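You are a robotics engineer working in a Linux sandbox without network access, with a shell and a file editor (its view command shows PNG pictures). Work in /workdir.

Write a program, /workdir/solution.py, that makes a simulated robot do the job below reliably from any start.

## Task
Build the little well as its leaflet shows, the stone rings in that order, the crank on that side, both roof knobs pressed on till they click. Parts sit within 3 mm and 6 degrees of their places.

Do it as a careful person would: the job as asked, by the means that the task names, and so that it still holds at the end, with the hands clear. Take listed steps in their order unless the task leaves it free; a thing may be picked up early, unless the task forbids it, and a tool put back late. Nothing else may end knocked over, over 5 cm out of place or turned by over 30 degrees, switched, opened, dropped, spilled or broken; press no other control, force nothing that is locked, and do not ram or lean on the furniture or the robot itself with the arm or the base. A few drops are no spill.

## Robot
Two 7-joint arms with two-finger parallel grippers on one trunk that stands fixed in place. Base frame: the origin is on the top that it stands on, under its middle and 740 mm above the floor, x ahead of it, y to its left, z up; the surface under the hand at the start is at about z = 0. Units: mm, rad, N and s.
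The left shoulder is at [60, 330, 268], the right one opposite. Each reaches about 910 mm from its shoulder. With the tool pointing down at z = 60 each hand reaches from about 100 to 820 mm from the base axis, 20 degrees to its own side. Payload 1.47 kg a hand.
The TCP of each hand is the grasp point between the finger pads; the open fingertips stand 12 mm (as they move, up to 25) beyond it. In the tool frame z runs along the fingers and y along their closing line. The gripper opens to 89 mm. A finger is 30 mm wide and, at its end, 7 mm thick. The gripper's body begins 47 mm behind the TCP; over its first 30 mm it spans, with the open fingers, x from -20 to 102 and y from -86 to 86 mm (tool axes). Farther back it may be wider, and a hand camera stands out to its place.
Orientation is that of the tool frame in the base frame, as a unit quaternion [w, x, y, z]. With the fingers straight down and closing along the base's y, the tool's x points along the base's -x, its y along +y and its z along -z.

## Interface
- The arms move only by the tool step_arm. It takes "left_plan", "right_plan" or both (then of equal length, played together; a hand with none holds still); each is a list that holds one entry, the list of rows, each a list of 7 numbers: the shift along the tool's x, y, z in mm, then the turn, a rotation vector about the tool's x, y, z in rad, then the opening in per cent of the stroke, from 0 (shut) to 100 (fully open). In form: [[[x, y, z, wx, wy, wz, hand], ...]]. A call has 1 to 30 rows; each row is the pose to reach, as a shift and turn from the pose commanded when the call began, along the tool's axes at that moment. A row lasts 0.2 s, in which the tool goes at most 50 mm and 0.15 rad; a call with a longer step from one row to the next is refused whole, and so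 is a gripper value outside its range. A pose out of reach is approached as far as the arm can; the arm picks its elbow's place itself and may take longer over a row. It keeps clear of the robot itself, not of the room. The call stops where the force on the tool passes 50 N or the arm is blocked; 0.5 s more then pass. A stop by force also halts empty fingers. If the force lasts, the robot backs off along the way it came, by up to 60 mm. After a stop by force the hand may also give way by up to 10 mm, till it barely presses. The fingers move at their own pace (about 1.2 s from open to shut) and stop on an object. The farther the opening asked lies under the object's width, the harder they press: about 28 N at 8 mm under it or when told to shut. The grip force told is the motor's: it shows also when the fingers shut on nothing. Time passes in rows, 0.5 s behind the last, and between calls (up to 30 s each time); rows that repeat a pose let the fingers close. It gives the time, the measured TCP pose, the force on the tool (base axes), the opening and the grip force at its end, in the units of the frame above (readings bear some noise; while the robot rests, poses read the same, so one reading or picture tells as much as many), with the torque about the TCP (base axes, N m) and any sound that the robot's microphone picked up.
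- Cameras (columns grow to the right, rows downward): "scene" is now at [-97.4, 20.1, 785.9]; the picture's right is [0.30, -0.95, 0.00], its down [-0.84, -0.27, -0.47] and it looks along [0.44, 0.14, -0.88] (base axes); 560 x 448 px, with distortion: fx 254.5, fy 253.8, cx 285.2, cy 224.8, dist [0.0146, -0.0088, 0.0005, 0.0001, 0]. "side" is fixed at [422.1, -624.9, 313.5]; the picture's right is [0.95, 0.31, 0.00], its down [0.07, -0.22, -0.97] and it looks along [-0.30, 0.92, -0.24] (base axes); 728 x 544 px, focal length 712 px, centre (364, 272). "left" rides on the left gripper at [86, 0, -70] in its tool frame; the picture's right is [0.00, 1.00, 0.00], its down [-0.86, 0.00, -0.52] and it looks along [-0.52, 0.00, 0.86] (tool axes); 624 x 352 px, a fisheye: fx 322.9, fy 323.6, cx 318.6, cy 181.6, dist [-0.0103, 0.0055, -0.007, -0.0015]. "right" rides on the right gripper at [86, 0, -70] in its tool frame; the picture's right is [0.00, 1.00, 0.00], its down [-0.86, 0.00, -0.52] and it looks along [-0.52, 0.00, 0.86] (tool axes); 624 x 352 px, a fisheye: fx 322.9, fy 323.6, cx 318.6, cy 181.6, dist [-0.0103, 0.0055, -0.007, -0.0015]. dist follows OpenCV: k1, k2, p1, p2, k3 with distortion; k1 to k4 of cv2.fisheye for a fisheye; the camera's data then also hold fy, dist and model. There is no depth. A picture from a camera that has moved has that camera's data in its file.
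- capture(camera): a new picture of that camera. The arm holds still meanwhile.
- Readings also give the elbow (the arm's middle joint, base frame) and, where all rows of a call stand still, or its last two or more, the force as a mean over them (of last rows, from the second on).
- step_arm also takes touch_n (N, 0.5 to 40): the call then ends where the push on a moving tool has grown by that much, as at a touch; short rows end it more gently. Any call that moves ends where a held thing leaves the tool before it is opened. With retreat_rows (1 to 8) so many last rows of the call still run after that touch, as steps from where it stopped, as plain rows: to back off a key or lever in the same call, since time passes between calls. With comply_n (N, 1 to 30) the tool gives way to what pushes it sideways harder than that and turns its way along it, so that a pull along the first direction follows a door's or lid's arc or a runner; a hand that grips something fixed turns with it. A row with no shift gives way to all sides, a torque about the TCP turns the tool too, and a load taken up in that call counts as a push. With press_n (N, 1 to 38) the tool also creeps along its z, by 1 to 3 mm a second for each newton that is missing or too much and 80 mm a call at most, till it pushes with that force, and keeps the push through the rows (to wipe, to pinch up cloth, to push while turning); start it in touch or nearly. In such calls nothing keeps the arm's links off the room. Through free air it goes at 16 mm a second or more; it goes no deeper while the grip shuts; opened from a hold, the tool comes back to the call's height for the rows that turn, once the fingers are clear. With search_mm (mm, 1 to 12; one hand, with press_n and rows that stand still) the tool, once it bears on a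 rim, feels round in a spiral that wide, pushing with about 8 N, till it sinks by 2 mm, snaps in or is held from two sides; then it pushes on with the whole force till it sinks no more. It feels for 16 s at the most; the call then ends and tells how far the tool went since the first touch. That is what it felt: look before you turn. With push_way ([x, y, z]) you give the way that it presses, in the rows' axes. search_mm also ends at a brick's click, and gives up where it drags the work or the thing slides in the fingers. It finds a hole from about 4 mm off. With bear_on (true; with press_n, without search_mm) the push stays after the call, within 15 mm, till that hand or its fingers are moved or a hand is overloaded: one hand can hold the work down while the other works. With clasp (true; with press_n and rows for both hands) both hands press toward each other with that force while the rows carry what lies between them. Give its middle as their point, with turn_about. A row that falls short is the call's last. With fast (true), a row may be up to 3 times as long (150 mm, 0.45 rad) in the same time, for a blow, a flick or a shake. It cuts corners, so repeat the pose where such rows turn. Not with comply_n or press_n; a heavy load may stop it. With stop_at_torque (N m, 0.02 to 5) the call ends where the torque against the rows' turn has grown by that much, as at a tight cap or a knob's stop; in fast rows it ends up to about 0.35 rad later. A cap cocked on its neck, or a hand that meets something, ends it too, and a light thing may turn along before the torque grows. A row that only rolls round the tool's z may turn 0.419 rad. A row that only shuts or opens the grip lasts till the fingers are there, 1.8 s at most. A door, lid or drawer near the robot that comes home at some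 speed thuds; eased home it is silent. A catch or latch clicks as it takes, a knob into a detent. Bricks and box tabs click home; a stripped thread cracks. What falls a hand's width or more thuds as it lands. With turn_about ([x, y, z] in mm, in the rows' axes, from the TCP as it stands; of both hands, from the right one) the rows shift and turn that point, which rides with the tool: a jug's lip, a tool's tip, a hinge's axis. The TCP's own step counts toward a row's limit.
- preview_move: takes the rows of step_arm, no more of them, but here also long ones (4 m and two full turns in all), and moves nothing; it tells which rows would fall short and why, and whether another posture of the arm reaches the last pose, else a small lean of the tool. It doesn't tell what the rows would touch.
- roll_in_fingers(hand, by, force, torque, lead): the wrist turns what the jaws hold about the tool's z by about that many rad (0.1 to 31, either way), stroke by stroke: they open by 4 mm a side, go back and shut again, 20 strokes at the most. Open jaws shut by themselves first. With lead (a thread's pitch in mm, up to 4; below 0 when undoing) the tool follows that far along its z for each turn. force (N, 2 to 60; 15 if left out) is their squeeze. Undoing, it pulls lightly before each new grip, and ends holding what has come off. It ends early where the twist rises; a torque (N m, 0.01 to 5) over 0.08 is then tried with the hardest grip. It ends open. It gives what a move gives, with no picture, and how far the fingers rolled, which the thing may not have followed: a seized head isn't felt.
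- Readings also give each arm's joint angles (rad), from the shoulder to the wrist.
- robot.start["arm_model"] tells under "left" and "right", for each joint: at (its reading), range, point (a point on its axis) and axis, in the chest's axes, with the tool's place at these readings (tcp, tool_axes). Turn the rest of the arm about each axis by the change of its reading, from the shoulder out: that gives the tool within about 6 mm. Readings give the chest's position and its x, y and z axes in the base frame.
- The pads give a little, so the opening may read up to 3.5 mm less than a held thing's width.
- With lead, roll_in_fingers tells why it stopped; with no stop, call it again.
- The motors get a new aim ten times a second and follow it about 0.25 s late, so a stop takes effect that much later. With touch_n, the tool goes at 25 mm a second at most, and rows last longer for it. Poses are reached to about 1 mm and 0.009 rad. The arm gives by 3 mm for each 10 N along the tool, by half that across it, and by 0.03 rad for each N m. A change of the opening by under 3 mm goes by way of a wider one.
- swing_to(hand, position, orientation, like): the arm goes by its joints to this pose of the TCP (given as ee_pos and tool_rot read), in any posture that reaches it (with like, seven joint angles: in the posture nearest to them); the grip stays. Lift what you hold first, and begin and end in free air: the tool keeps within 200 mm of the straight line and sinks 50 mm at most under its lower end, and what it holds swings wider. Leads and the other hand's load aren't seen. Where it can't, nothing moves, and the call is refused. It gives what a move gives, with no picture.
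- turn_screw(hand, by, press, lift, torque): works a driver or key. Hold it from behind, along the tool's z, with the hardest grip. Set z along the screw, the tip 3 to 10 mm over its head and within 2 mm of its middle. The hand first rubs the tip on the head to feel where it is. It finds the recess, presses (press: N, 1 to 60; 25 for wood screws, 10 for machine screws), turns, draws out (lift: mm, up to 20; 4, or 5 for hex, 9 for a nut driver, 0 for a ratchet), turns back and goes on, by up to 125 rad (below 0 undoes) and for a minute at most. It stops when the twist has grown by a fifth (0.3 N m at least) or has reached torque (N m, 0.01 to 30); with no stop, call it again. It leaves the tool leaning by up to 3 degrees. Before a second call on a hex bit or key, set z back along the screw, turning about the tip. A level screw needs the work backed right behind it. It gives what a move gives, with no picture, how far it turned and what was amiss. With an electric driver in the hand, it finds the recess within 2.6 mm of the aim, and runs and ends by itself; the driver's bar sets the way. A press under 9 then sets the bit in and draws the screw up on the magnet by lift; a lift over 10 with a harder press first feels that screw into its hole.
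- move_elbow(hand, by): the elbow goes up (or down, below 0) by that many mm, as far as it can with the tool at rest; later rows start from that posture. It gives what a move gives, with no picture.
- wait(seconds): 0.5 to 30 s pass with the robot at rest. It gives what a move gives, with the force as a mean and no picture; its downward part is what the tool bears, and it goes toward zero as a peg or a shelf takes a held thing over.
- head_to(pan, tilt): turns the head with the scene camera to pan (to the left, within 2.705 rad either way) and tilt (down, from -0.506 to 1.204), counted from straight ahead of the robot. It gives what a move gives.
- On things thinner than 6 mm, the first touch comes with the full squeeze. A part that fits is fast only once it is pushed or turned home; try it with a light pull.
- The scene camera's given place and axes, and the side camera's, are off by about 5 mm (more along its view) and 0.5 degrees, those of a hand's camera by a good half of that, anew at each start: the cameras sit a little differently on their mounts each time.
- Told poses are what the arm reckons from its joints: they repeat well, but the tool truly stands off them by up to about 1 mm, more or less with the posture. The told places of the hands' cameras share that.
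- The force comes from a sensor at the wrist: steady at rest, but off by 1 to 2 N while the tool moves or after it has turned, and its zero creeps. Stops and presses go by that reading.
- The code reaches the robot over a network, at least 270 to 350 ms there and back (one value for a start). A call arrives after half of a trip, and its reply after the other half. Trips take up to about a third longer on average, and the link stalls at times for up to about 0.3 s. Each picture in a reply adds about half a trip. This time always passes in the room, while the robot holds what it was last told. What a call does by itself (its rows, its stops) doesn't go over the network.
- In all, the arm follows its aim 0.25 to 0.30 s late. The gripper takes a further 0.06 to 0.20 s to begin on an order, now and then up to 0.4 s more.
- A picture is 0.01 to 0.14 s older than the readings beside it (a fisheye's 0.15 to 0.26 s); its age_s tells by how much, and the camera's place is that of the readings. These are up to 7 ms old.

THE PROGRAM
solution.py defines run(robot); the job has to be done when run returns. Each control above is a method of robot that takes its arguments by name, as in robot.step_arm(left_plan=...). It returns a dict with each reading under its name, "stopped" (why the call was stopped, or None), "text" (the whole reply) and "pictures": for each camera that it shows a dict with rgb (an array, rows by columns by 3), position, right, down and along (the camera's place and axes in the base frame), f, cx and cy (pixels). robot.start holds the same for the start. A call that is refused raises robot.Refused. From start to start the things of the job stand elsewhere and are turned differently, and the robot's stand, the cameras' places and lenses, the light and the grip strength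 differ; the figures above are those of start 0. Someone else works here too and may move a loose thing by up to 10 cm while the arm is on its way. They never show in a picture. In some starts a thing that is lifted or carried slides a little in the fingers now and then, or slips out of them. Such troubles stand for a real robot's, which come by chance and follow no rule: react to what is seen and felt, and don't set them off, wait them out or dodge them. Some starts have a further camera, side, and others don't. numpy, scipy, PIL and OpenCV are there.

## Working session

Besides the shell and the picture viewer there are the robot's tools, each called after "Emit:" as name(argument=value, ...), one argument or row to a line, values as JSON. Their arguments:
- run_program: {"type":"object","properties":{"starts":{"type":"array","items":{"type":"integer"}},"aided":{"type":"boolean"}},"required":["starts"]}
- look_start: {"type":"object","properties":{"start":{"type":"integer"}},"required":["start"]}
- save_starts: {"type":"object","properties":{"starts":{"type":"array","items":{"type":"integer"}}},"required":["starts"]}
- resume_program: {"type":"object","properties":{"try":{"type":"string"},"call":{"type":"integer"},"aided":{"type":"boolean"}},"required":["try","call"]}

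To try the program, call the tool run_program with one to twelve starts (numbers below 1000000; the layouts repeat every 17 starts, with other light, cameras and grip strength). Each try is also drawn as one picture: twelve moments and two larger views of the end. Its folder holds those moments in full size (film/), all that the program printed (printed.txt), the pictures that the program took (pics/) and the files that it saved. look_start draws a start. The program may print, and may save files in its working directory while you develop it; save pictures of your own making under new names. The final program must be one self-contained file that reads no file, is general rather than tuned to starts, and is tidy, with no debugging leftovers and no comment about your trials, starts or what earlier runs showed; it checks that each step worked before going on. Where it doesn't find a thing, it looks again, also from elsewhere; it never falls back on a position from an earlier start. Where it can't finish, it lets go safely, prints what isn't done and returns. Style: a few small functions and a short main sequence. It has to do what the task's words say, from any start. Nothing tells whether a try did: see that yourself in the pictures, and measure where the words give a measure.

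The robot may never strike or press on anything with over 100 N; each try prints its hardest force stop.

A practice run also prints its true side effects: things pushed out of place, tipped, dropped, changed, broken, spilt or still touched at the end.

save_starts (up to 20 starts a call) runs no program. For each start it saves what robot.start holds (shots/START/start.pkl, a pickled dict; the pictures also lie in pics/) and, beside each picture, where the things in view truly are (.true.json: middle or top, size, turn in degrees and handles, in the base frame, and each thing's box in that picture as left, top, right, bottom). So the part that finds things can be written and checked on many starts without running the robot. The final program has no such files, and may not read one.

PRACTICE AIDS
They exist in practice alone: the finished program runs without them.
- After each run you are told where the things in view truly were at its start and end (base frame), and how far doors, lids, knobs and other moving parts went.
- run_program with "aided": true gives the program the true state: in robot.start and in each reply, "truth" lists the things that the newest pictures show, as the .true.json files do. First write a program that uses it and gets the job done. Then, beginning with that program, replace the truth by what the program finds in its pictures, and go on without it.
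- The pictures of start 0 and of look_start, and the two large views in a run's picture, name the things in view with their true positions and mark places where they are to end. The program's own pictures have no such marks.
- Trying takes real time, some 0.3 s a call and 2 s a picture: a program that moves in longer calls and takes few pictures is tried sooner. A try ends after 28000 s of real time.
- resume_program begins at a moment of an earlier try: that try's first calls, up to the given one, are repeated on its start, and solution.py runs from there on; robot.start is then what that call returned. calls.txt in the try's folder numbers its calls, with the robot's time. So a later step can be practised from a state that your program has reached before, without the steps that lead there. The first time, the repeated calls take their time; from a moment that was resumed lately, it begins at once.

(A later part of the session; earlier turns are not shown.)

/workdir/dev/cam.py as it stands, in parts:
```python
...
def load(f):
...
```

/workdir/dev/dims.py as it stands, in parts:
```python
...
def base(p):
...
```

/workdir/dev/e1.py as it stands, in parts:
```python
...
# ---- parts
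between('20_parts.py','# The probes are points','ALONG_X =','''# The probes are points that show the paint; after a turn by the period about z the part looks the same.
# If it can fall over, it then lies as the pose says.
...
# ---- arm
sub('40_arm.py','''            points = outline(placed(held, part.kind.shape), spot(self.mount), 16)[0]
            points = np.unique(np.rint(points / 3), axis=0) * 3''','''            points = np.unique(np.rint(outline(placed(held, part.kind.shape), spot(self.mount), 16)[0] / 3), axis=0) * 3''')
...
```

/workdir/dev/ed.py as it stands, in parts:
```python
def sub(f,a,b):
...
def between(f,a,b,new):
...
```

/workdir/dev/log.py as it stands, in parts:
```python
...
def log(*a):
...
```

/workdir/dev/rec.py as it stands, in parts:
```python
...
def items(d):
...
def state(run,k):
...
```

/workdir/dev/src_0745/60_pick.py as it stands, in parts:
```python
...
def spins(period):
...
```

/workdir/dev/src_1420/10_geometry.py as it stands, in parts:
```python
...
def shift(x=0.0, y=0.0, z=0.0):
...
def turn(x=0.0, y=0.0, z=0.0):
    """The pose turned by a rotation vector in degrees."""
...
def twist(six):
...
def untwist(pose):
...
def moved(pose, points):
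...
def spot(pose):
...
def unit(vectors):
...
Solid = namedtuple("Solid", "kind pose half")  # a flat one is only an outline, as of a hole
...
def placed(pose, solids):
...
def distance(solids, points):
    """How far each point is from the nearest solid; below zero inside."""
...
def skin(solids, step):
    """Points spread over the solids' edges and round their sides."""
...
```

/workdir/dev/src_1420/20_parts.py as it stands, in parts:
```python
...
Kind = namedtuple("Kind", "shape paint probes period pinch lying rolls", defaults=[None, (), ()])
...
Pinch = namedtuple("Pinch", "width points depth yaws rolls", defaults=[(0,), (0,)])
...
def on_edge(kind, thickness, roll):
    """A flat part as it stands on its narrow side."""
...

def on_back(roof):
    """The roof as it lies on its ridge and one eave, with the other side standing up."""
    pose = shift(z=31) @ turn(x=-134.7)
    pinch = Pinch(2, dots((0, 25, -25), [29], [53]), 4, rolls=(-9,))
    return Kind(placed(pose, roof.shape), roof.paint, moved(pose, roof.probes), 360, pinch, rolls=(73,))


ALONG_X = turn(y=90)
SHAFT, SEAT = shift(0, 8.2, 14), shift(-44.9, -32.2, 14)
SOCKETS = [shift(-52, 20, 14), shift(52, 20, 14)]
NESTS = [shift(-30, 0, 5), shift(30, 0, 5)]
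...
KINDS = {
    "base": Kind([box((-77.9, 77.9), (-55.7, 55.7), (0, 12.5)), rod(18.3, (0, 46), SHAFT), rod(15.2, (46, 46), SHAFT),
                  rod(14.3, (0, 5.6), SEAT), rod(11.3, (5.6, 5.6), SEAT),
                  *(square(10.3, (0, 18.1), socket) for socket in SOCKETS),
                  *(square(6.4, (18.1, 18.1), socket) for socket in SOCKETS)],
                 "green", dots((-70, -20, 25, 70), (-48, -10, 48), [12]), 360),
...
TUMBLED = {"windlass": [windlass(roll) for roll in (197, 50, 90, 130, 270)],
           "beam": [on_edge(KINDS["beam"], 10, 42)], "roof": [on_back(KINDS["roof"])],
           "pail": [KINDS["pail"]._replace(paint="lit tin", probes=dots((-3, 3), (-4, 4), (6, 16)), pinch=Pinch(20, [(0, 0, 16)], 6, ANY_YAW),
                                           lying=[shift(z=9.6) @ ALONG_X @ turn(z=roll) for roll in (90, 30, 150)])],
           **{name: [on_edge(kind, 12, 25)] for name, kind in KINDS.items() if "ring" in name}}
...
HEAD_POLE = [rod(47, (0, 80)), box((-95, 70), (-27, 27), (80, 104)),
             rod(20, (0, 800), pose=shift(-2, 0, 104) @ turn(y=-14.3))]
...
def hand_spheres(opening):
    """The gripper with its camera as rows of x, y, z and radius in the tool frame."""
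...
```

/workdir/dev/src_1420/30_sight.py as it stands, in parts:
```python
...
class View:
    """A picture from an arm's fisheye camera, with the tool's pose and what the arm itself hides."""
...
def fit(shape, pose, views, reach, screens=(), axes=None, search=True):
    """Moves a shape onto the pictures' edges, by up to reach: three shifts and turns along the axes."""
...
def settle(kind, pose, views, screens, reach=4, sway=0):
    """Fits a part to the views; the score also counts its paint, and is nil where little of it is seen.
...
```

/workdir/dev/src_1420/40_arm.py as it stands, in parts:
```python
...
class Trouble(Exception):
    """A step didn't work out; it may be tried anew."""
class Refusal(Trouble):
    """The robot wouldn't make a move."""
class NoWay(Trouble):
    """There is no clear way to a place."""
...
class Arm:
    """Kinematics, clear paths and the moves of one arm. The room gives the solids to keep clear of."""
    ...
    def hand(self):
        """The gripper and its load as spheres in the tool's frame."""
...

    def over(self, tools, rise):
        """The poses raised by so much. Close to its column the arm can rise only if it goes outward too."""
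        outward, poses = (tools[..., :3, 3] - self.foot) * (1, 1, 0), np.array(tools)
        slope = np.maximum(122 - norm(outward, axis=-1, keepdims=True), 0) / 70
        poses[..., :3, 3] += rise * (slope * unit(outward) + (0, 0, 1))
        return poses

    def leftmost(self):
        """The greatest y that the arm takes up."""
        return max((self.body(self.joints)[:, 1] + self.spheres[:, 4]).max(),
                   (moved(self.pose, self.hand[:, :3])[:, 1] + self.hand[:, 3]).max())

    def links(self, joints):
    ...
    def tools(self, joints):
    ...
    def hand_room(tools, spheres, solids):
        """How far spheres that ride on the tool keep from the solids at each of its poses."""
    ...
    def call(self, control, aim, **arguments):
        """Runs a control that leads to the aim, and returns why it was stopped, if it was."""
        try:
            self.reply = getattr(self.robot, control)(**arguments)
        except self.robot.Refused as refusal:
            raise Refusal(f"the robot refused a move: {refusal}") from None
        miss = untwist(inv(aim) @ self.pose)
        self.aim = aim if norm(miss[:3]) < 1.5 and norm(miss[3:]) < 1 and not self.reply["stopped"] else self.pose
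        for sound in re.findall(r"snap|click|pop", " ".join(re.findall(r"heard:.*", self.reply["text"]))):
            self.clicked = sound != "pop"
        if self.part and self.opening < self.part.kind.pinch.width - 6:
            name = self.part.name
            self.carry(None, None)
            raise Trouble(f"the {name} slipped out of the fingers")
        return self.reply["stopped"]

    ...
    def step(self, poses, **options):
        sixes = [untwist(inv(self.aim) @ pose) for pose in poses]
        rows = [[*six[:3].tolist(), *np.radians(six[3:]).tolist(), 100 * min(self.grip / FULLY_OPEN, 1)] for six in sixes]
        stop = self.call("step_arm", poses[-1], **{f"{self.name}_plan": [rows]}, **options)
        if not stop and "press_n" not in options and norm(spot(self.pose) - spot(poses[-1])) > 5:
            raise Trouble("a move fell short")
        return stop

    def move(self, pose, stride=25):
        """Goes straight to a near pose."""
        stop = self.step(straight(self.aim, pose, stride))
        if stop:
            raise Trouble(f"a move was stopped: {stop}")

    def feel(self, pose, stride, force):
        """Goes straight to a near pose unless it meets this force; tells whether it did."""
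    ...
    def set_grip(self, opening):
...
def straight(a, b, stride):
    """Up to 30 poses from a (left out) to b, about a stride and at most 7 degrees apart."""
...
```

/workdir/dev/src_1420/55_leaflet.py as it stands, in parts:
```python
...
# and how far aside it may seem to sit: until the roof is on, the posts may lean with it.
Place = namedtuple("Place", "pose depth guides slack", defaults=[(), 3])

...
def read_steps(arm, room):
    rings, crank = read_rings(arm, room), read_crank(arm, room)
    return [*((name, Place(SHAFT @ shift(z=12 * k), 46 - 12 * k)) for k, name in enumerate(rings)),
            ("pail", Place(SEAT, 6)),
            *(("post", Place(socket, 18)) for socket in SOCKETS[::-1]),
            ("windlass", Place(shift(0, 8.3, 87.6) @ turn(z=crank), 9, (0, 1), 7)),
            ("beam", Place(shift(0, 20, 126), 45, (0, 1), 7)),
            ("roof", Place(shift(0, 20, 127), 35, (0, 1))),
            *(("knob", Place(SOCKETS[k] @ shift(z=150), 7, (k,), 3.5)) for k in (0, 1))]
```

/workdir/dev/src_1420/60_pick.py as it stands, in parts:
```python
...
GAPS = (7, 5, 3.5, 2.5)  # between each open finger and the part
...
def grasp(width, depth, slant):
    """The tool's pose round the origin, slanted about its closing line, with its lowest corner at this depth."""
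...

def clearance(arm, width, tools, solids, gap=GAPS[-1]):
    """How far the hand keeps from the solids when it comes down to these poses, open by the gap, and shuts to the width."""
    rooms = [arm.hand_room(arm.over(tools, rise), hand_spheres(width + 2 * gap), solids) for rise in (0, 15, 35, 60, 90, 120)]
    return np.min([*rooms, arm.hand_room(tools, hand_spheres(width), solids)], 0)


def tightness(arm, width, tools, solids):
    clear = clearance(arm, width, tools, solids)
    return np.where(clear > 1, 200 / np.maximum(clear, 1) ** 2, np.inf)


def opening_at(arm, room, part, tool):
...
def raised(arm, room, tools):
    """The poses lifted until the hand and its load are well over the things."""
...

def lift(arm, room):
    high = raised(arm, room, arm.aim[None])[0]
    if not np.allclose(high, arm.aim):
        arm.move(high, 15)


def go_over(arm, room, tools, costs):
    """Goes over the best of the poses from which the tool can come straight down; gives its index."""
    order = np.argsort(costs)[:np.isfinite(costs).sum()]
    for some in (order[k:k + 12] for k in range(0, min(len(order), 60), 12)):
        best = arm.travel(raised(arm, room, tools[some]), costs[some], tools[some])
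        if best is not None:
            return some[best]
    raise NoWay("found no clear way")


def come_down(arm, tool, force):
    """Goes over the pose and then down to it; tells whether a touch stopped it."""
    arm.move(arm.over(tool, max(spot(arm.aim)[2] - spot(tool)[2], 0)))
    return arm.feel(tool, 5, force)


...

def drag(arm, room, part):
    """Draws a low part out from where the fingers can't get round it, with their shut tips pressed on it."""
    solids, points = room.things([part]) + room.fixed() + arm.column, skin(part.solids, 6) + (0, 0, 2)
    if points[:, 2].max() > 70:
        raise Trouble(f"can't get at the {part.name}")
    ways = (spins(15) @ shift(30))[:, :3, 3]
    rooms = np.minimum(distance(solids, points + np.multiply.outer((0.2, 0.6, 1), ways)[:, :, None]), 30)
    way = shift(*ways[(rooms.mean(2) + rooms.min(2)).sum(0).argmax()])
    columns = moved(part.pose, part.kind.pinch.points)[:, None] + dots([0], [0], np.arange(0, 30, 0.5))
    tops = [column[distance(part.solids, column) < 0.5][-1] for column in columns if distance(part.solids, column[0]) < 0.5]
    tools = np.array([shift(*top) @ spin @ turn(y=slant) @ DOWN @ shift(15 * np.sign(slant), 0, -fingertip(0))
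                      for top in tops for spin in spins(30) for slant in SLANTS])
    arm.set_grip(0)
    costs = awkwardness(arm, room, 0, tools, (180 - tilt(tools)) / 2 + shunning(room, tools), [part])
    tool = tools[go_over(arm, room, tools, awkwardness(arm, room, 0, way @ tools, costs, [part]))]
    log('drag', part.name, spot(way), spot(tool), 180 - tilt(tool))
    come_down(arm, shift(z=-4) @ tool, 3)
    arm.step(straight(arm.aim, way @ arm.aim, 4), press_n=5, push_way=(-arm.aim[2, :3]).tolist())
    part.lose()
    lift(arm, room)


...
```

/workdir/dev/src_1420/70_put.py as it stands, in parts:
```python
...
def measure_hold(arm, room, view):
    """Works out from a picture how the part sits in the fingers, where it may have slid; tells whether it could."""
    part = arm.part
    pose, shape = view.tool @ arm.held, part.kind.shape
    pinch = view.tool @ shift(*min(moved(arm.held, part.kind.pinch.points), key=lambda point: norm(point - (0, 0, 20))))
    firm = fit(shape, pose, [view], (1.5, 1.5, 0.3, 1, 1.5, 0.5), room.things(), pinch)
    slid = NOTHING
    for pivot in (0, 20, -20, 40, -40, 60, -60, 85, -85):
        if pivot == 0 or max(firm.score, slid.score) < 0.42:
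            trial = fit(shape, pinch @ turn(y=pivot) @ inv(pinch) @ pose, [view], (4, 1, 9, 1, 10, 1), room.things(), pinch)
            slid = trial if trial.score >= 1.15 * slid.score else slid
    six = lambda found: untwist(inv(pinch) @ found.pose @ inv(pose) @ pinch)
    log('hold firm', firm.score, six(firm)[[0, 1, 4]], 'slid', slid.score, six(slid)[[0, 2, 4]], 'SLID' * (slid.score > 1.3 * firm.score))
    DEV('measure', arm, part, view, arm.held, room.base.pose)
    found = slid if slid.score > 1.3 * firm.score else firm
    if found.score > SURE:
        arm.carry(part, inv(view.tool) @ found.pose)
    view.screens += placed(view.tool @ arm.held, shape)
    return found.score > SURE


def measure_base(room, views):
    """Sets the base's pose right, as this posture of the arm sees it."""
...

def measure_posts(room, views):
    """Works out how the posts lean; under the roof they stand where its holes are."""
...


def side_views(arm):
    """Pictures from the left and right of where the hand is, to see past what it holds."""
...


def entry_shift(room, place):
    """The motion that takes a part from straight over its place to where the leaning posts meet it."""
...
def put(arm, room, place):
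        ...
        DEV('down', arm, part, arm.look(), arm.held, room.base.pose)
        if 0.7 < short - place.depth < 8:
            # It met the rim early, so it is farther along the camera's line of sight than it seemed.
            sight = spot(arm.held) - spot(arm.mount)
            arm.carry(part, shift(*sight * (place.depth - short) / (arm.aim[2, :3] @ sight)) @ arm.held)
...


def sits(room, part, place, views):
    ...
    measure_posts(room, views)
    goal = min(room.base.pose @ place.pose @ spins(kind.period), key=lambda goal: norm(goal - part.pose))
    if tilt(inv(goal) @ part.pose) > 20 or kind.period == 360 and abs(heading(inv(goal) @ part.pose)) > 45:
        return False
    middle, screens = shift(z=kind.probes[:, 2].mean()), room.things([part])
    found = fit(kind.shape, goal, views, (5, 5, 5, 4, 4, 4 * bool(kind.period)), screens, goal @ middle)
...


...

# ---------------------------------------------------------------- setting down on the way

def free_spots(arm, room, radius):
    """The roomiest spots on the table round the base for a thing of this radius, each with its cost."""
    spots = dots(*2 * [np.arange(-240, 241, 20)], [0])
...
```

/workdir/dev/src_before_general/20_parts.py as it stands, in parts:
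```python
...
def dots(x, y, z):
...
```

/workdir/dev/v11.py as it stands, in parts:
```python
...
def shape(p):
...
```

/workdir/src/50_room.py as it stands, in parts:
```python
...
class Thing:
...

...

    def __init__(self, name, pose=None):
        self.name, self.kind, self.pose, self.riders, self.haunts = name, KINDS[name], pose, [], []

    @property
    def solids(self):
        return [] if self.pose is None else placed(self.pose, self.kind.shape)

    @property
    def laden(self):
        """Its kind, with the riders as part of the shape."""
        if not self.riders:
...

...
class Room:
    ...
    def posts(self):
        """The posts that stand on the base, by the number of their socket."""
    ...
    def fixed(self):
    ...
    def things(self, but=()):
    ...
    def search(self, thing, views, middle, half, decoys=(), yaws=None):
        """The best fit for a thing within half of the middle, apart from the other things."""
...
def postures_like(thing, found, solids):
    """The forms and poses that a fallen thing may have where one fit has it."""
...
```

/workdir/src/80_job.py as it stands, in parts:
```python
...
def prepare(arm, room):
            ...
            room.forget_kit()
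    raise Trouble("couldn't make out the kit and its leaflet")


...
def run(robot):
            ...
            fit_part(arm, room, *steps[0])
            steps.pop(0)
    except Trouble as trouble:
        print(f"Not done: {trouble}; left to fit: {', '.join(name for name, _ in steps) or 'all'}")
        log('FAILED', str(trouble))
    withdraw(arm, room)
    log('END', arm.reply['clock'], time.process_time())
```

```bash
cd /workdir/dev && python3 - <<'E'
from ed import *
# --- roof forms
between('20_parts.py','def on_back(roof):','ALONG_X = turn(y=90)','''def on_back(roof, roll, height):
    """The roof as it lies rolled over on its ridge; it is taken by an eave that stands up."""
    pose = shift(z=height) @ turn(x=-roll)
    pinch = Pinch(2, moved(pose, dots((0, 25, -25), [-36], [5.1])), 4, rolls=(125.7 - roll,))
    return Kind(placed(pose, roof.shape), roof.paint, moved(pose, roof.probes), 360, pinch, rolls=(roll - 61.7,))


''')
sub('20_parts.py','''"beam": [on_edge(KINDS["beam"], 10, 42)], "roof": [on_back(KINDS["roof"])],
''','''"beam": [on_edge(KINDS["beam"], 10, 42)],
           "roof": [on_back(KINDS["roof"], 134.7, 31), on_back(KINDS["roof"], 180, 37)],
''')
sub('20_parts.py','''SHAFT, SEAT = shift(0, 8.2, 14), shift(-44.9, -32.2, 14)
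''','''SHAFT, SEAT, ROOF = shift(0, 8.2, 14), shift(-44.9, -32.2, 14), shift(0, 20, 127)
ROOF_HOLES = [(-52, 0, 37), (52, 0, 37)]
''')
sub('55_leaflet.py','Place(shift(0, 20, 127), 35, (0, 1))','Place(ROOF, 35, (0, 1))')
sub('55_leaflet.py','''Place = namedtuple''','''Place = namedtuple''')
# --- arm
between('40_arm.py','    def over(self, tools, rise):','    def leftmost','''    def over(self, tools, rise):
        """The poses raised by so much. Close to its column the arm can rise only if it goes outward too."""
        outward, poses = (tools[..., :3, 3] - self.foot) * (1, 1, 0), np.array(tools)
        far = norm(outward, axis=-1, keepdims=True)
        poses[..., :3, 3] += np.maximum(np.clip(115 - far, 0, rise), (122 - far) * rise / 70) * unit(outward) + (0, 0, rise)
        return poses

    def climb(self, tool, start, end, stride):
        """Up to 30 poses over that of the tool, from one rise (left out) to another."""
        return [self.over(tool, rise) for rise in np.linspace(start, end, min(int(abs(end - start) / stride), 29) + 2)[1:]]

''')
sub('40_arm.py','''        if self.part and self.opening < self.part.kind.pinch.width - 6:
''','''        if self.part and (self.opening < self.part.kind.pinch.width - 6 or "left the tool" in str(self.reply["stopped"])):
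''')
sub('40_arm.py','''            raise Trouble("a move fell short")
        return stop

    def move(self, pose, stride=25):
        """Goes straight to a near pose."""
        stop = self.step(straight(self.aim, pose, stride))
        if stop:
            raise Trouble(f"a move was stopped: {stop}")
''','''            raise Refusal("a move fell short")
        return stop

    def trace(self, poses):
        stop = self.step(poses)
        if stop:
            raise Trouble(f"a move was stopped: {stop}")

    def move(self, pose, stride=25):
        """Goes straight to a near pose."""
        self.trace(straight(self.aim, pose, stride))
''')
# --- room
sub('50_room.py','''self.riders, self.haunts = name, KINDS[name], pose, [], []
''','''self.riders, self.haunts = name, KINDS[name], pose, [], []
        self.tugs = []
''')
sub('50_room.py','''    @property
    def loose(self):''','''    @property
    def roof(self):
        """The roof, once it is on."""
        return next((part for part in self.base.riders if part.name == "roof"), None)

    @property
    def loose(self):''')
# --- pick
between('60_pick.py','def clearance(','def tightness','''def clearance(arm, width, tools, solids, gap=GAPS[-1]):
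    """How far the hand keeps from the solids when it comes down to these poses, open by the gap, and shuts to the width."""
    spread, shut = hand_spheres(width + 2 * gap), hand_spheres(width)
    tips = np.vstack([hand[hand[:, 3] < 4] for hand in (spread, shut)])
    overhangs = [solid for solid in solids if 80 < spot(solid.pose)[2] < 180]
    return np.min([arm.hand_room(tools, shut, solids),
                   *(arm.hand_room(arm.over(tools, rise), spread, solids) for rise in (0, 15, 35, 60, 90, 120)),
                   *(arm.hand_room(arm.over(tools, rise), tips, overhangs) for rise in range(60, 150, 6))], 0)


''')
between('60_pick.py','def lift(arm, room):','def go_over','''def lift(arm, room):
    """Raises the hand over the things. Where the robot's own body is in the way, the hand first draws away from it."""
    for _ in range(4):
        rise = spot(raised(arm, room, arm.aim[None])[0] - arm.aim)[2]
        try:
            return arm.trace(arm.climb(arm.aim, 0, rise, 15)) if rise > 1 else None
        except Refusal:
            away = min((spot(arm.aim) - [arm.foot, (0, 0, 0)]) * (1, 1, 0), key=norm)
            log('lift fell short', spot(arm.aim), away)
            arm.move(shift(*12 * unit(away)) @ arm.aim)
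    raise NoWay("couldn't lift the hand")


''')
sub('60_pick.py','''    arm.move(arm.over(tool, max(spot(arm.aim)[2] - spot(tool)[2], 0)))
    return arm.feel(tool, 5, force)
''','''    rise = max(spot(arm.aim - tool)[2], 0)
    arm.move(arm.over(tool, rise))
    return bool(arm.step(arm.climb(tool, rise, 0, 5), touch_n=force))
''')
between('60_pick.py','def drag(arm, room, part):','    columns = moved','''def drag_way(part, points, solids):
    """The shift that leaves a part the most room: rather one in which it rolls, and one not tried before."""
    ways = spot(spins(15) @ shift(30))
    rooms = np.minimum(distance(solids, points + np.multiply.outer((0.2, 0.6, 1), ways)[:, :, None]), 30)
    merit = (rooms.mean(2) + rooms.min(2)).sum(0) - (part.kind.shape[0].kind == "rod") * abs(ways @ (part.pose @ part.kind.shape[0].pose)[:3, 2])
    part.tugs.append(ways[np.argmax(merit - sum(np.maximum(ways @ way, 0) ** 2 / 30000 for way in part.tugs))])
    return shift(*part.tugs[-1])


def drag(arm, room, part):
    """Draws a low part out from where the fingers can't get round it, with their shut tips pressed on it."""
    points = skin(part.solids, 6) + (0, 0, 2)
    if points[:, 2].max() > 70:
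        raise Trouble(f"can't get at the {part.name}")
    way = drag_way(part, points, room.things([part]) + room.fixed() + arm.column)
''')
# --- put
sub('70_put.py','''    for pivot in (0, 20, -20, 40, -40, 60, -60, 85, -85):
''','''    for pivot in (0,) if part.name == "knob" else (0, 20, -20, 40, -40, 60, -60, 85, -85):
''')
between('70_put.py','def measure_posts(room, views):','def side_views','''def upright_roof(room):
    return min(room.base.pose @ ROOF @ spins(180), key=lambda pose: norm(pose - room.roof.pose))


def measure_posts(room, views):
    """Works out how the posts lean; under the roof they stand where its holes are."""
    roof = room.roof
    if roof:
        pivot = room.base.pose @ ROOF @ shift(z=-104)
        found = fit(roof.kind.shape, upright_roof(room), views, (6, 1.5, 0.5, 3.5, 1, 3), room.things([roof]), pivot)
        log('  roof', found.score, found.seen, untwist(inv(room.base.pose) @ found.pose))
        roof.pose = found.pose if found.score > 0.33 else roof.pose
    for k, post in room.posts.items():
        if roof:
            upright = room.base.pose @ SOCKETS[k]
            off = min(moved(roof.pose, ROOF_HOLES) - moved(upright, (0, 0, 150)), key=norm)
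            post.pose = shift(*off[:2]) @ upright
            continue
        found = fit(post.kind.shape, post.pose, views, (0.5, 0.5, 0, 3, 3, 1), room.things([post]), post.pose @ shift(z=9))
        log('  post', found.score, found.seen, moved(inv(room.base.pose) @ found.pose, (0, 0, 157))[:2])
        post.pose = found.pose if found.score > 0.35 and found.seen > 0.07 else post.pose


''')
sub('70_put.py','''        if 0.7 < short - place.depth < 8:
            # It met the rim early, so it is farther along the camera's line of sight than it seemed.
''','''        if 0.7 < short - place.depth < 8 or part.name == "pail" and 0.7 < place.depth - short < 4:
            # It met the rim early or late, so it is farther or nearer along the camera's line of sight than it seemed.
''')
sub('70_put.py','''key=lambda goal: norm(goal - part.pose))
''','''key=lambda goal: norm(goal - part.pose))
    if part.name == "knob":
        goal = entry_shift(room, place) @ goal
''')
sub('70_put.py','''

# ---------------------------------------------------------------- setting down on the way
''','''

def straighten(arm, room):
    """Sets the top of the well upright by the roof's ridge if it has come to lean, for the posts have play."""
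    roof, (width, points, depth, *_) = room.roof, room.roof.kind.pinch
    holds = shift(*points[0]) @ spins(180) @ grasp(width, depth, 0)
    for tries_left in (3, 2, 1, 0):
        lean = norm(moved(roof.pose - upright_roof(room), ROOF_HOLES)[:, :2], axis=1).max()
        log('lean', lean)
        if lean < 2.8:
            return
        if tries_left:
            arm.set_grip(width + 2 * GAPS[0])
            hold = holds[go_over(arm, room, roof.pose @ holds, np.zeros(2))]
            if not come_down(arm, roof.pose @ hold, 5):
                arm.set_grip(0)
                arm.feel(upright_roof(room) @ hold, 1, 8)
                arm.set_grip(width + 2 * GAPS[0])
            lift(arm, room)
            views = side_views(arm)
            measure_base(room, views)
            measure_posts(room, views)
    raise Trouble("the top of the well still leans")


# ---------------------------------------------------------------- setting down on the way
''')
sub('80_job.py','''            steps.pop(0)
    except Trouble as trouble:
        print(f"Not done: {trouble}; left to fit: {', '.join(name for name, _ in steps) or 'all'}")
''','''            steps.pop(0)
        straighten(arm, room)
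    except Trouble as trouble:
        print(f"Not done: {trouble}; left to fit: {', '.join(part.name for part in room.loose) or 'nothing found'}")
''')
E
grep -n "left to fit" -B12 -A5 ../src/80_job.py; cd .. && ./build.sh dev/log.py
```

```text
85-    room = Room()
86-    arm = Arm(robot, "left", room)
87-    steps = RESUME(arm, room)
88-    try:
89-        steps = steps or prepare(arm, room)
90-        log('wall', room.wall, 'base', untwist(room.base.pose), len(room.views))
91-        while steps:
92-            DEV('step', arm, room, steps)
93-            fit_part(arm, room, *steps[0])
94-            steps.pop(0)
95-        straighten(arm, room)
96-    except Trouble as trouble:
97:        print(f"Not done: {trouble}; left to fit: {', '.join(part.name for part in room.loose) or 'nothing found'}")
98-        log('FAILED', str(trouble))
99-    withdraw(arm, room)
100-    log('END', arm.reply['clock'], time.process_time())
```

```bash
cd /workdir/dev && export OMP_NUM_THREADS=1 OPENBLAS_NUM_THREADS=1 && python3 - <<'E'
from ed import *
sub('80_job.py','''        print(f"Not done: {trouble}; left to fit: {', '.join(part.name for part in room.loose) or 'nothing found'}")
''','''        print(f"Not done: {trouble}.", *(f"A {part.name} isn't fitted." for part in room.loose))
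''')
sub('80_job.py','''"couldn't make out the kit and its leaflet")''','''"couldn't make out the kit and its leaflet, so nothing is built")''')
E
cd .. && ./build.sh dev/log.py && cd dev && cat x3.py && cat > a4.py <<'E'
from rec import *
S.log=lambda *a:None; S.DEV=lambda *a:None
arm,room,steps=state('036_start157',4)
part=[p for p in room.parts if p.name=='pail'][0]; part.kind=TUMBLED['pail'][0]
for six in ([269.46,158.47,24.34,77,53.67,-38.31],[282.88,158.06,24.13,87.47,36.04,-40.2]):
    part.pose=twist(six); part.tugs=[]
    print([spot(drag_way(part,skin(part.solids,6)+(0,0,2),room.things([part])+room.fixed()+arm.column))[:2].round() for _ in range(6)])
arm,room,steps=state('036_start165',9)
d=glob.glob('../runs/036_start165')[0]; f=open(d+'/exam.pks','rb')
roof=[p for p in room.parts if p.name=='roof'][0]; roof.haunts=[roof.pose]
n=0
while f.peek(1):
    tag,name,raws,(pose,haunts,others)=pickle.load(f)
    if name!='roof': continue
    n+=1
    if n>7: break
    views=[]
    for pic,rd,me in raws:
        a=Arm.__new__(Arm); a.__dict__.update(arm.__dict__); a.reply=rd; a.mount_error=me; views.append(View(pic,a))
    others=[Solid(*o) for o in others]; roof.pose=None
    first=room.search(roof,views[:1],spot(pose),(150,150))
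    fits=[settle(form,p,views,HEAD_POLE+others,6,4) for form,p in postures_like(roof,first,others)]
    print(rd['clock'],'first %.2f'%first.score,[round(max(f.score for f in fits if f.kind is form),2) for form in roof.forms],untwist(max(fits,key=lambda f:f.score).pose),flush=True)
E
timeout 550 python3 a4.py 2>&1 | tail -40
```

```text
# dry runs with a fallen or moved part
from dry import *
import traceback
patch()
for seed in map(int,sys.argv[1:]):
    dice=np.random.default_rng(seed); s=int(dice.integers(17)); rb,arm,room=setup(s); steps=read_steps(arm,room)
    K=int(dice.choice([0,2,3,4,4,4,5,5,6,6,7,8,9,10,10,11,11]))
    for name,place in steps[:K]:
        p=[t for t in room.loose if t.name==name][0]; p.pose=room.base.pose@place.pose; room.base.riders.append(p)
        if p in room.block.riders: room.block.riders.remove(p)
    name,place=steps[K]; p=[t for t in room.loose if t.name==name][0]
    if p in room.block.riders: room.block.riders.remove(p)
    old=p.pose; b=spot(room.base.pose)
    if name in TUMBLED: p.kind=TUMBLED[name][0]
    for _ in range(200):
        at=spot(old)+(b-spot(old))*dice.choice([0,dice.uniform(),1])+dice.normal(0,35,3); rest=p.kind.lying[dice.integers(len(p.kind.lying))] if p.kind.lying else np.eye(4)
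        if name=='post': rest=rest@turn(z=dice.choice([0,90,180]))@shift(z=0); rest=shift(-60)@rest
        P=shift(*at[:2])@turn(z=dice.uniform(0,360))@rest
        if name=='post' and skin(placed(P,p.kind.shape),5)[:,2].min()<-1: continue
        P=dropped(p.kind.shape,P,room.things([p]))
        if distance(room.things([p])+arm.column+room.fixed(),skin(placed(P,p.kind.shape),5)).min()>-0.5 and np.ptp(moved(P,p.kind.probes)[:,2])<25 and spot(P@p.kind.shape[0].pose)[2]<35: break
    p.pose=P; p.haunts=[old]; arm.grip=20
    for t in room.loose:
        if t.name==name and t is not p: t.name='other'
    arm.travel([shift(*b[:2],300)@turn(z=180)@DOWN])
    print(seed,'layout',s,name,'at',(spot(P@p.kind.shape[0].pose)-b).round(),'axis',P[:3,2].round(1),end=' '); t1=time.process_time()
    try: fit_part(arm,room,name,place); print('ok %.0f'%(time.process_time()-t1))
    except Trouble as e: print('FAILED',e)
    except Exception: traceback.print_exc()
    sys.stdout.flush()
[array([-29.,  -8.]), array([ -0., -30.]), array([-30.,   0.]), array([-15.,  26.]), array([30.,  0.]), array([ -0., -30.])]
[array([-30.,   0.]), array([ -0., -30.]), array([-30.,   0.]), array([29., -8.]), array([ -8., -29.]), array([-21.,  21.])]
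1034.3 first 0.18 [np.float64(0.06), np.float64(0.04), np.float64(0.03)] [319.9  211.41  39.39  26.31  53.91  72.25]
1083.6 first 0.53 [np.float64(0.17), np.float64(0.45), np.float64(0.1)] [ 420.79  225.31    0.     -0.     -0.   -109.81]
1185.4 first 0.35 [np.float64(0.2), np.float64(0.16), np.float64(0.62)] [391.03  50.14   0.     0.     0.    15.43]
1256.2 first 0.37 [np.float64(0.21), np.float64(0.19), np.float64(0.63)] [ 391.25   50.25    0.     -0.     -0.   -164.58]
1324.7 first 0.32 [np.float64(0.21), np.float64(0.18), np.float64(0.64)] [ 390.92   50.16    0.     -0.     -0.   -164.63]
1392.1 first 0.38 [np.float64(0.21), np.float64(0.18), np.float64(0.61)] [391.3   50.1    0.     0.     0.    15.41]
1455.0 first 0.36 [np.float64(0.16), np.float64(0.14), np.float64(0.62)] [ 391.19   50.12    0.     -0.     -0.   -164.75]
```

```bash
cd /workdir; ls; wc -l src/*.py; cat build.sh; cat dev/dryall.sh; cat dev/log.py
```

```text
build.sh
dev
lf.sh
lg.sh
pics
resume.sh
runs
shots
solution.py
src
start0
   17 src/00_head.py
  170 src/10_geometry.py
  131 src/20_parts.py
  281 src/30_sight.py
  353 src/40_arm.py
  273 src/50_room.py
   64 src/55_leaflet.py
  255 src/60_pick.py
  261 src/70_put.py
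  100 src/80_job.py
 1905 total
#!/bin/bash
cd /workdir; python3 - "$@" <<'P'
import glob,sys
parts=[open(f).read().strip('\n') for f in sorted(glob.glob('src/*.py'))]+[open(f).read() for f in sys.argv[1:]]
open('solution.py','w').write('\n\n\n'.join(parts)+'\n')
P
python3 -c "import solution"
cd /workdir/dev; export OMP_NUM_THREADS=1 OPENBLAS_NUM_THREADS=1; (python3 dry.py 0 2 4 6 8 10 12 14 16 > o1.txt 2>&1 &  python3 dry.py 1 3 5 7 9 11 13 15 > o2.txt 2>&1; wait); cat o1.txt o2.txt | awk '/layout|FAIL|Trying|limit|Error|File|set down|Could/ || / c [3-9][0-9]\]| c 1[0-9][0-9]/ || (NF>5 && (($(NF-2)<22) || ($(NF-4)>5) || ($NF>9)))' | uniq
import pickle, time, base64
np.set_printoptions(precision=2, suppress=True, linewidth=250)
LOG = open('log.txt', 'w') if __name__ != 'solution' else None
RECORD = []
RECFILE = open('record.pks', 'wb') if LOG else None
CALLS = [0]
STATE = None
def log(*a):
    print(*[('%.2f' % x if isinstance(x, float) else x) for x in a], file=LOG, flush=True)
_init = View.__init__
def _look(self):
    reply = self.robot.capture(camera=self.name); picture = reply['pictures'][self.name]; CALLS[0] += 1
    view = View(picture, self)
    view.raw = (picture, {k: x for k, x in self.reply.items() if k not in ('pictures', 'truth')} | {'truth': reply.get('truth')}, self.mount_error)
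    try:
        truth = reply.get('truth') or []
        truth = truth['things'] if isinstance(truth, dict) else truth
        for t in truth if self.part else ():
            pose = self.pose @ self.held
            mine = moved(pose, {'post': (0, -6, 78.5), 'windlass': (11.7, 6, 6), 'beam': (0, 0, 5), 'roof': (0, 0, 18.5), 'knob': (0, 0, 9), 'pail': (0, 0, 16.5)}.get(self.part.name, (0, 0, 6)))
            if self.part.name.split()[-1] == t['name'].split()[-1] and norm(np.array(t['centre']) - mine) < 11.5:
                log('    truth-mine in tool', (np.array(t['centre']) - mine) @ self.pose[:3, :3], 'yaw', t['yaw'] - heading(pose) if self.part.kind.period else '', 'tilt', t['tilt'])
    except Exception as e:
        log('truth?', repr(e))
    ALL.append(view.raw); pickle.dump(ALL.pop(), ALLFILE); ALLFILE.flush()
    return view
Arm.look = _look
EXAMFILE = open('exam.pks', 'wb') if LOG else None
ALL = []; ALLFILE = open('all.pks', 'wb') if LOG else None
def DEV(tag, arm, *a):
    if tag == 'step':
        room, steps = a; k = 12 - len(steps)
        NOW[:] = k, steps[0][0]
        log('== STEP', k, steps[0][0], 'clock', arm.reply['clock'], 'cpu', time.process_time(), 'call', CALLS[0])
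        pickle.dump(dict(k=k, calls=CALLS[0], start={x: y for x, y in START[0].items() if x not in ('pictures', 'truth')} | {'pictures': {n: {x: y for x, y in p.items() if x != 'rgb'} for n, p in START[0]['pictures'].items()}},
                         mount=arm.mount_error, aim=arm.aim, grip=arm.grip, wall=room.wall, clutter=room.clutter, idle=[tuple(s) for s in room.idle_arm], steps=[(n, tuple(p)) for n, p in steps],
                         poses=[t.pose for t in (room.base, room.leaflet, room.block)], parts=[(t.name, t.pose, t in room.base.riders, t in room.block.riders) for t in room.parts]), open(f'state{k}.pkl', 'wb'))
        return
    if tag in ('lifted', 'brought'):
        if (NOW[0], tag) in DROPS and arm.part and arm.part.name == NOW[1]: _drop(arm, tag)
        return
    if tag == 'examined':
        thing, views, found, fits = a
        log('examined', len(views), 'views', sorted([(round(f.score, 2), int(tilt(f.pose))) for f in fits], reverse=True)[:8])
        pickle.dump((tag, thing.name, [v.raw for v in views], (found.pose, thing.haunts, [tuple(s) for s in arm.room.things([thing])])), EXAMFILE); EXAMFILE.flush()
        return
    if tag == 'gripped':
        a = (a[0], arm.look(), a[0].pose)
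    RECORD.append((tag, a[0].name, a[1].raw, a[2:]))
    pickle.dump(RECORD.pop(), RECFILE); RECFILE.flush()
START = []
_ainit = Arm.__init__
def _anew(self, robot, name, room):
    now = robot.start
    if STATE: robot.start = STATE['start']
    START.append(robot.start)
    _ainit(self, robot, name, room)
    robot.start = self.reply = now
Arm.__init__ = _anew
def RESUME(arm, room):
    if not STATE: return []
    s = STATE; CALLS[0] = s['calls']
    arm.mount_error, arm.aim, arm.grip = s['mount'], s['aim'], s['grip']
    room.wall, room.wall_strength, room.clutter, room.idle_arm = s['wall'], 9, s['clutter'], [Solid(*x) for x in s['idle']]
    room.base.pose, room.leaflet.pose, room.block.pose = s['poses']
    room.parts = [Thing(n, p) for n, p, *_ in s['parts']]
    room.base.riders, room.block.riders = ([t for t, x in zip(room.parts, s['parts']) if x[k]] for k in (2, 3))
    if 'lost' in s:
        part = [t for t in room.loose if t.name == s['steps'][0][0]][s['lost']]
        if part in room.block.riders: room.block.riders.remove(part)
        part.haunts, part.pose, arm.aim, arm.grip = [part.pose, room.base.pose @ s['steps'][0][1][0]], None, arm.pose, 0
    arm.step([arm.aim])
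    return [(n, Place(*p)) for n, p in s['steps']]
_call = Arm.call
def _logged(self, control, aim, **arguments):
    CALLS[0] += 1
    try:
        return _call(self, control, aim, **arguments)
    finally:
        for line in self.reply['text'].split('\n'):
            if any(w in line for w in ('leant', 'click', 'thud', 'sound', 'heard')): log('  TEXT', line[:200])
        stop = self.reply['stopped']
        if stop and 'changed by as much as was asked' not in stop: log('  STOP', control, stop[:160], 'opening', self.opening)
Arm.call = _logged
NOW, DROPS = [None, None], []
def _drop(arm, tag):
    DROPS.remove((NOW[0], tag)); log('INDUCED DROP', arm.part.name, tag, spot(arm.pose))
    part, held = arm.part, arm.held
    arm.carry(None, None); arm.set_grip(part.kind.pinch.width + 5); arm.carry(part, held); arm.set_grip(0)
_swing = Arm.swing
def _swing_drop(self, start, goal):
    if (NOW[0], 'mid') in DROPS and self.part and self.part.name == NOW[1]:
        DROPS.remove((NOW[0], 'mid')); u = np.random.default_rng(NOW[0] + CALLS[0]).uniform(0.1, 0.7)
        mid = start + (goal - start) * u
        _swing(self, start, mid); log('INDUCED DROP', self.part.name, 'mid', spot(self.pose))
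        far = norm(spot(self.tools(goal)) - spot(self.tools(mid))); n = int(max(far / 30, np.abs(goal - mid).max() / 0.06)) + 2
        poses = self.tools(np.linspace(mid, goal, n + 1)[1:6]); part, held = self.part, self.held
        self.carry(None, None); self.grip = part.kind.pinch.width + 5
        try: self.step(poses)
        except Trouble as e: log('drop?', e)
        _swing(self, self.joints, goal); self.carry(part, held); self.set_grip(0)
    _swing(self, start, goal)
Arm.swing = _swing_drop
_find = find
def find(arm, room, thing, around):
    _find(arm, room, thing, around)
    if thing.haunts:
        for t in (room.views[-1].raw[1].get('truth') or []):
            if t['name'].split()[-1] == thing.name.split()[-1]: log('    truth', t['name'], np.array(t['centre']), t['yaw'], t['tilt'])
```

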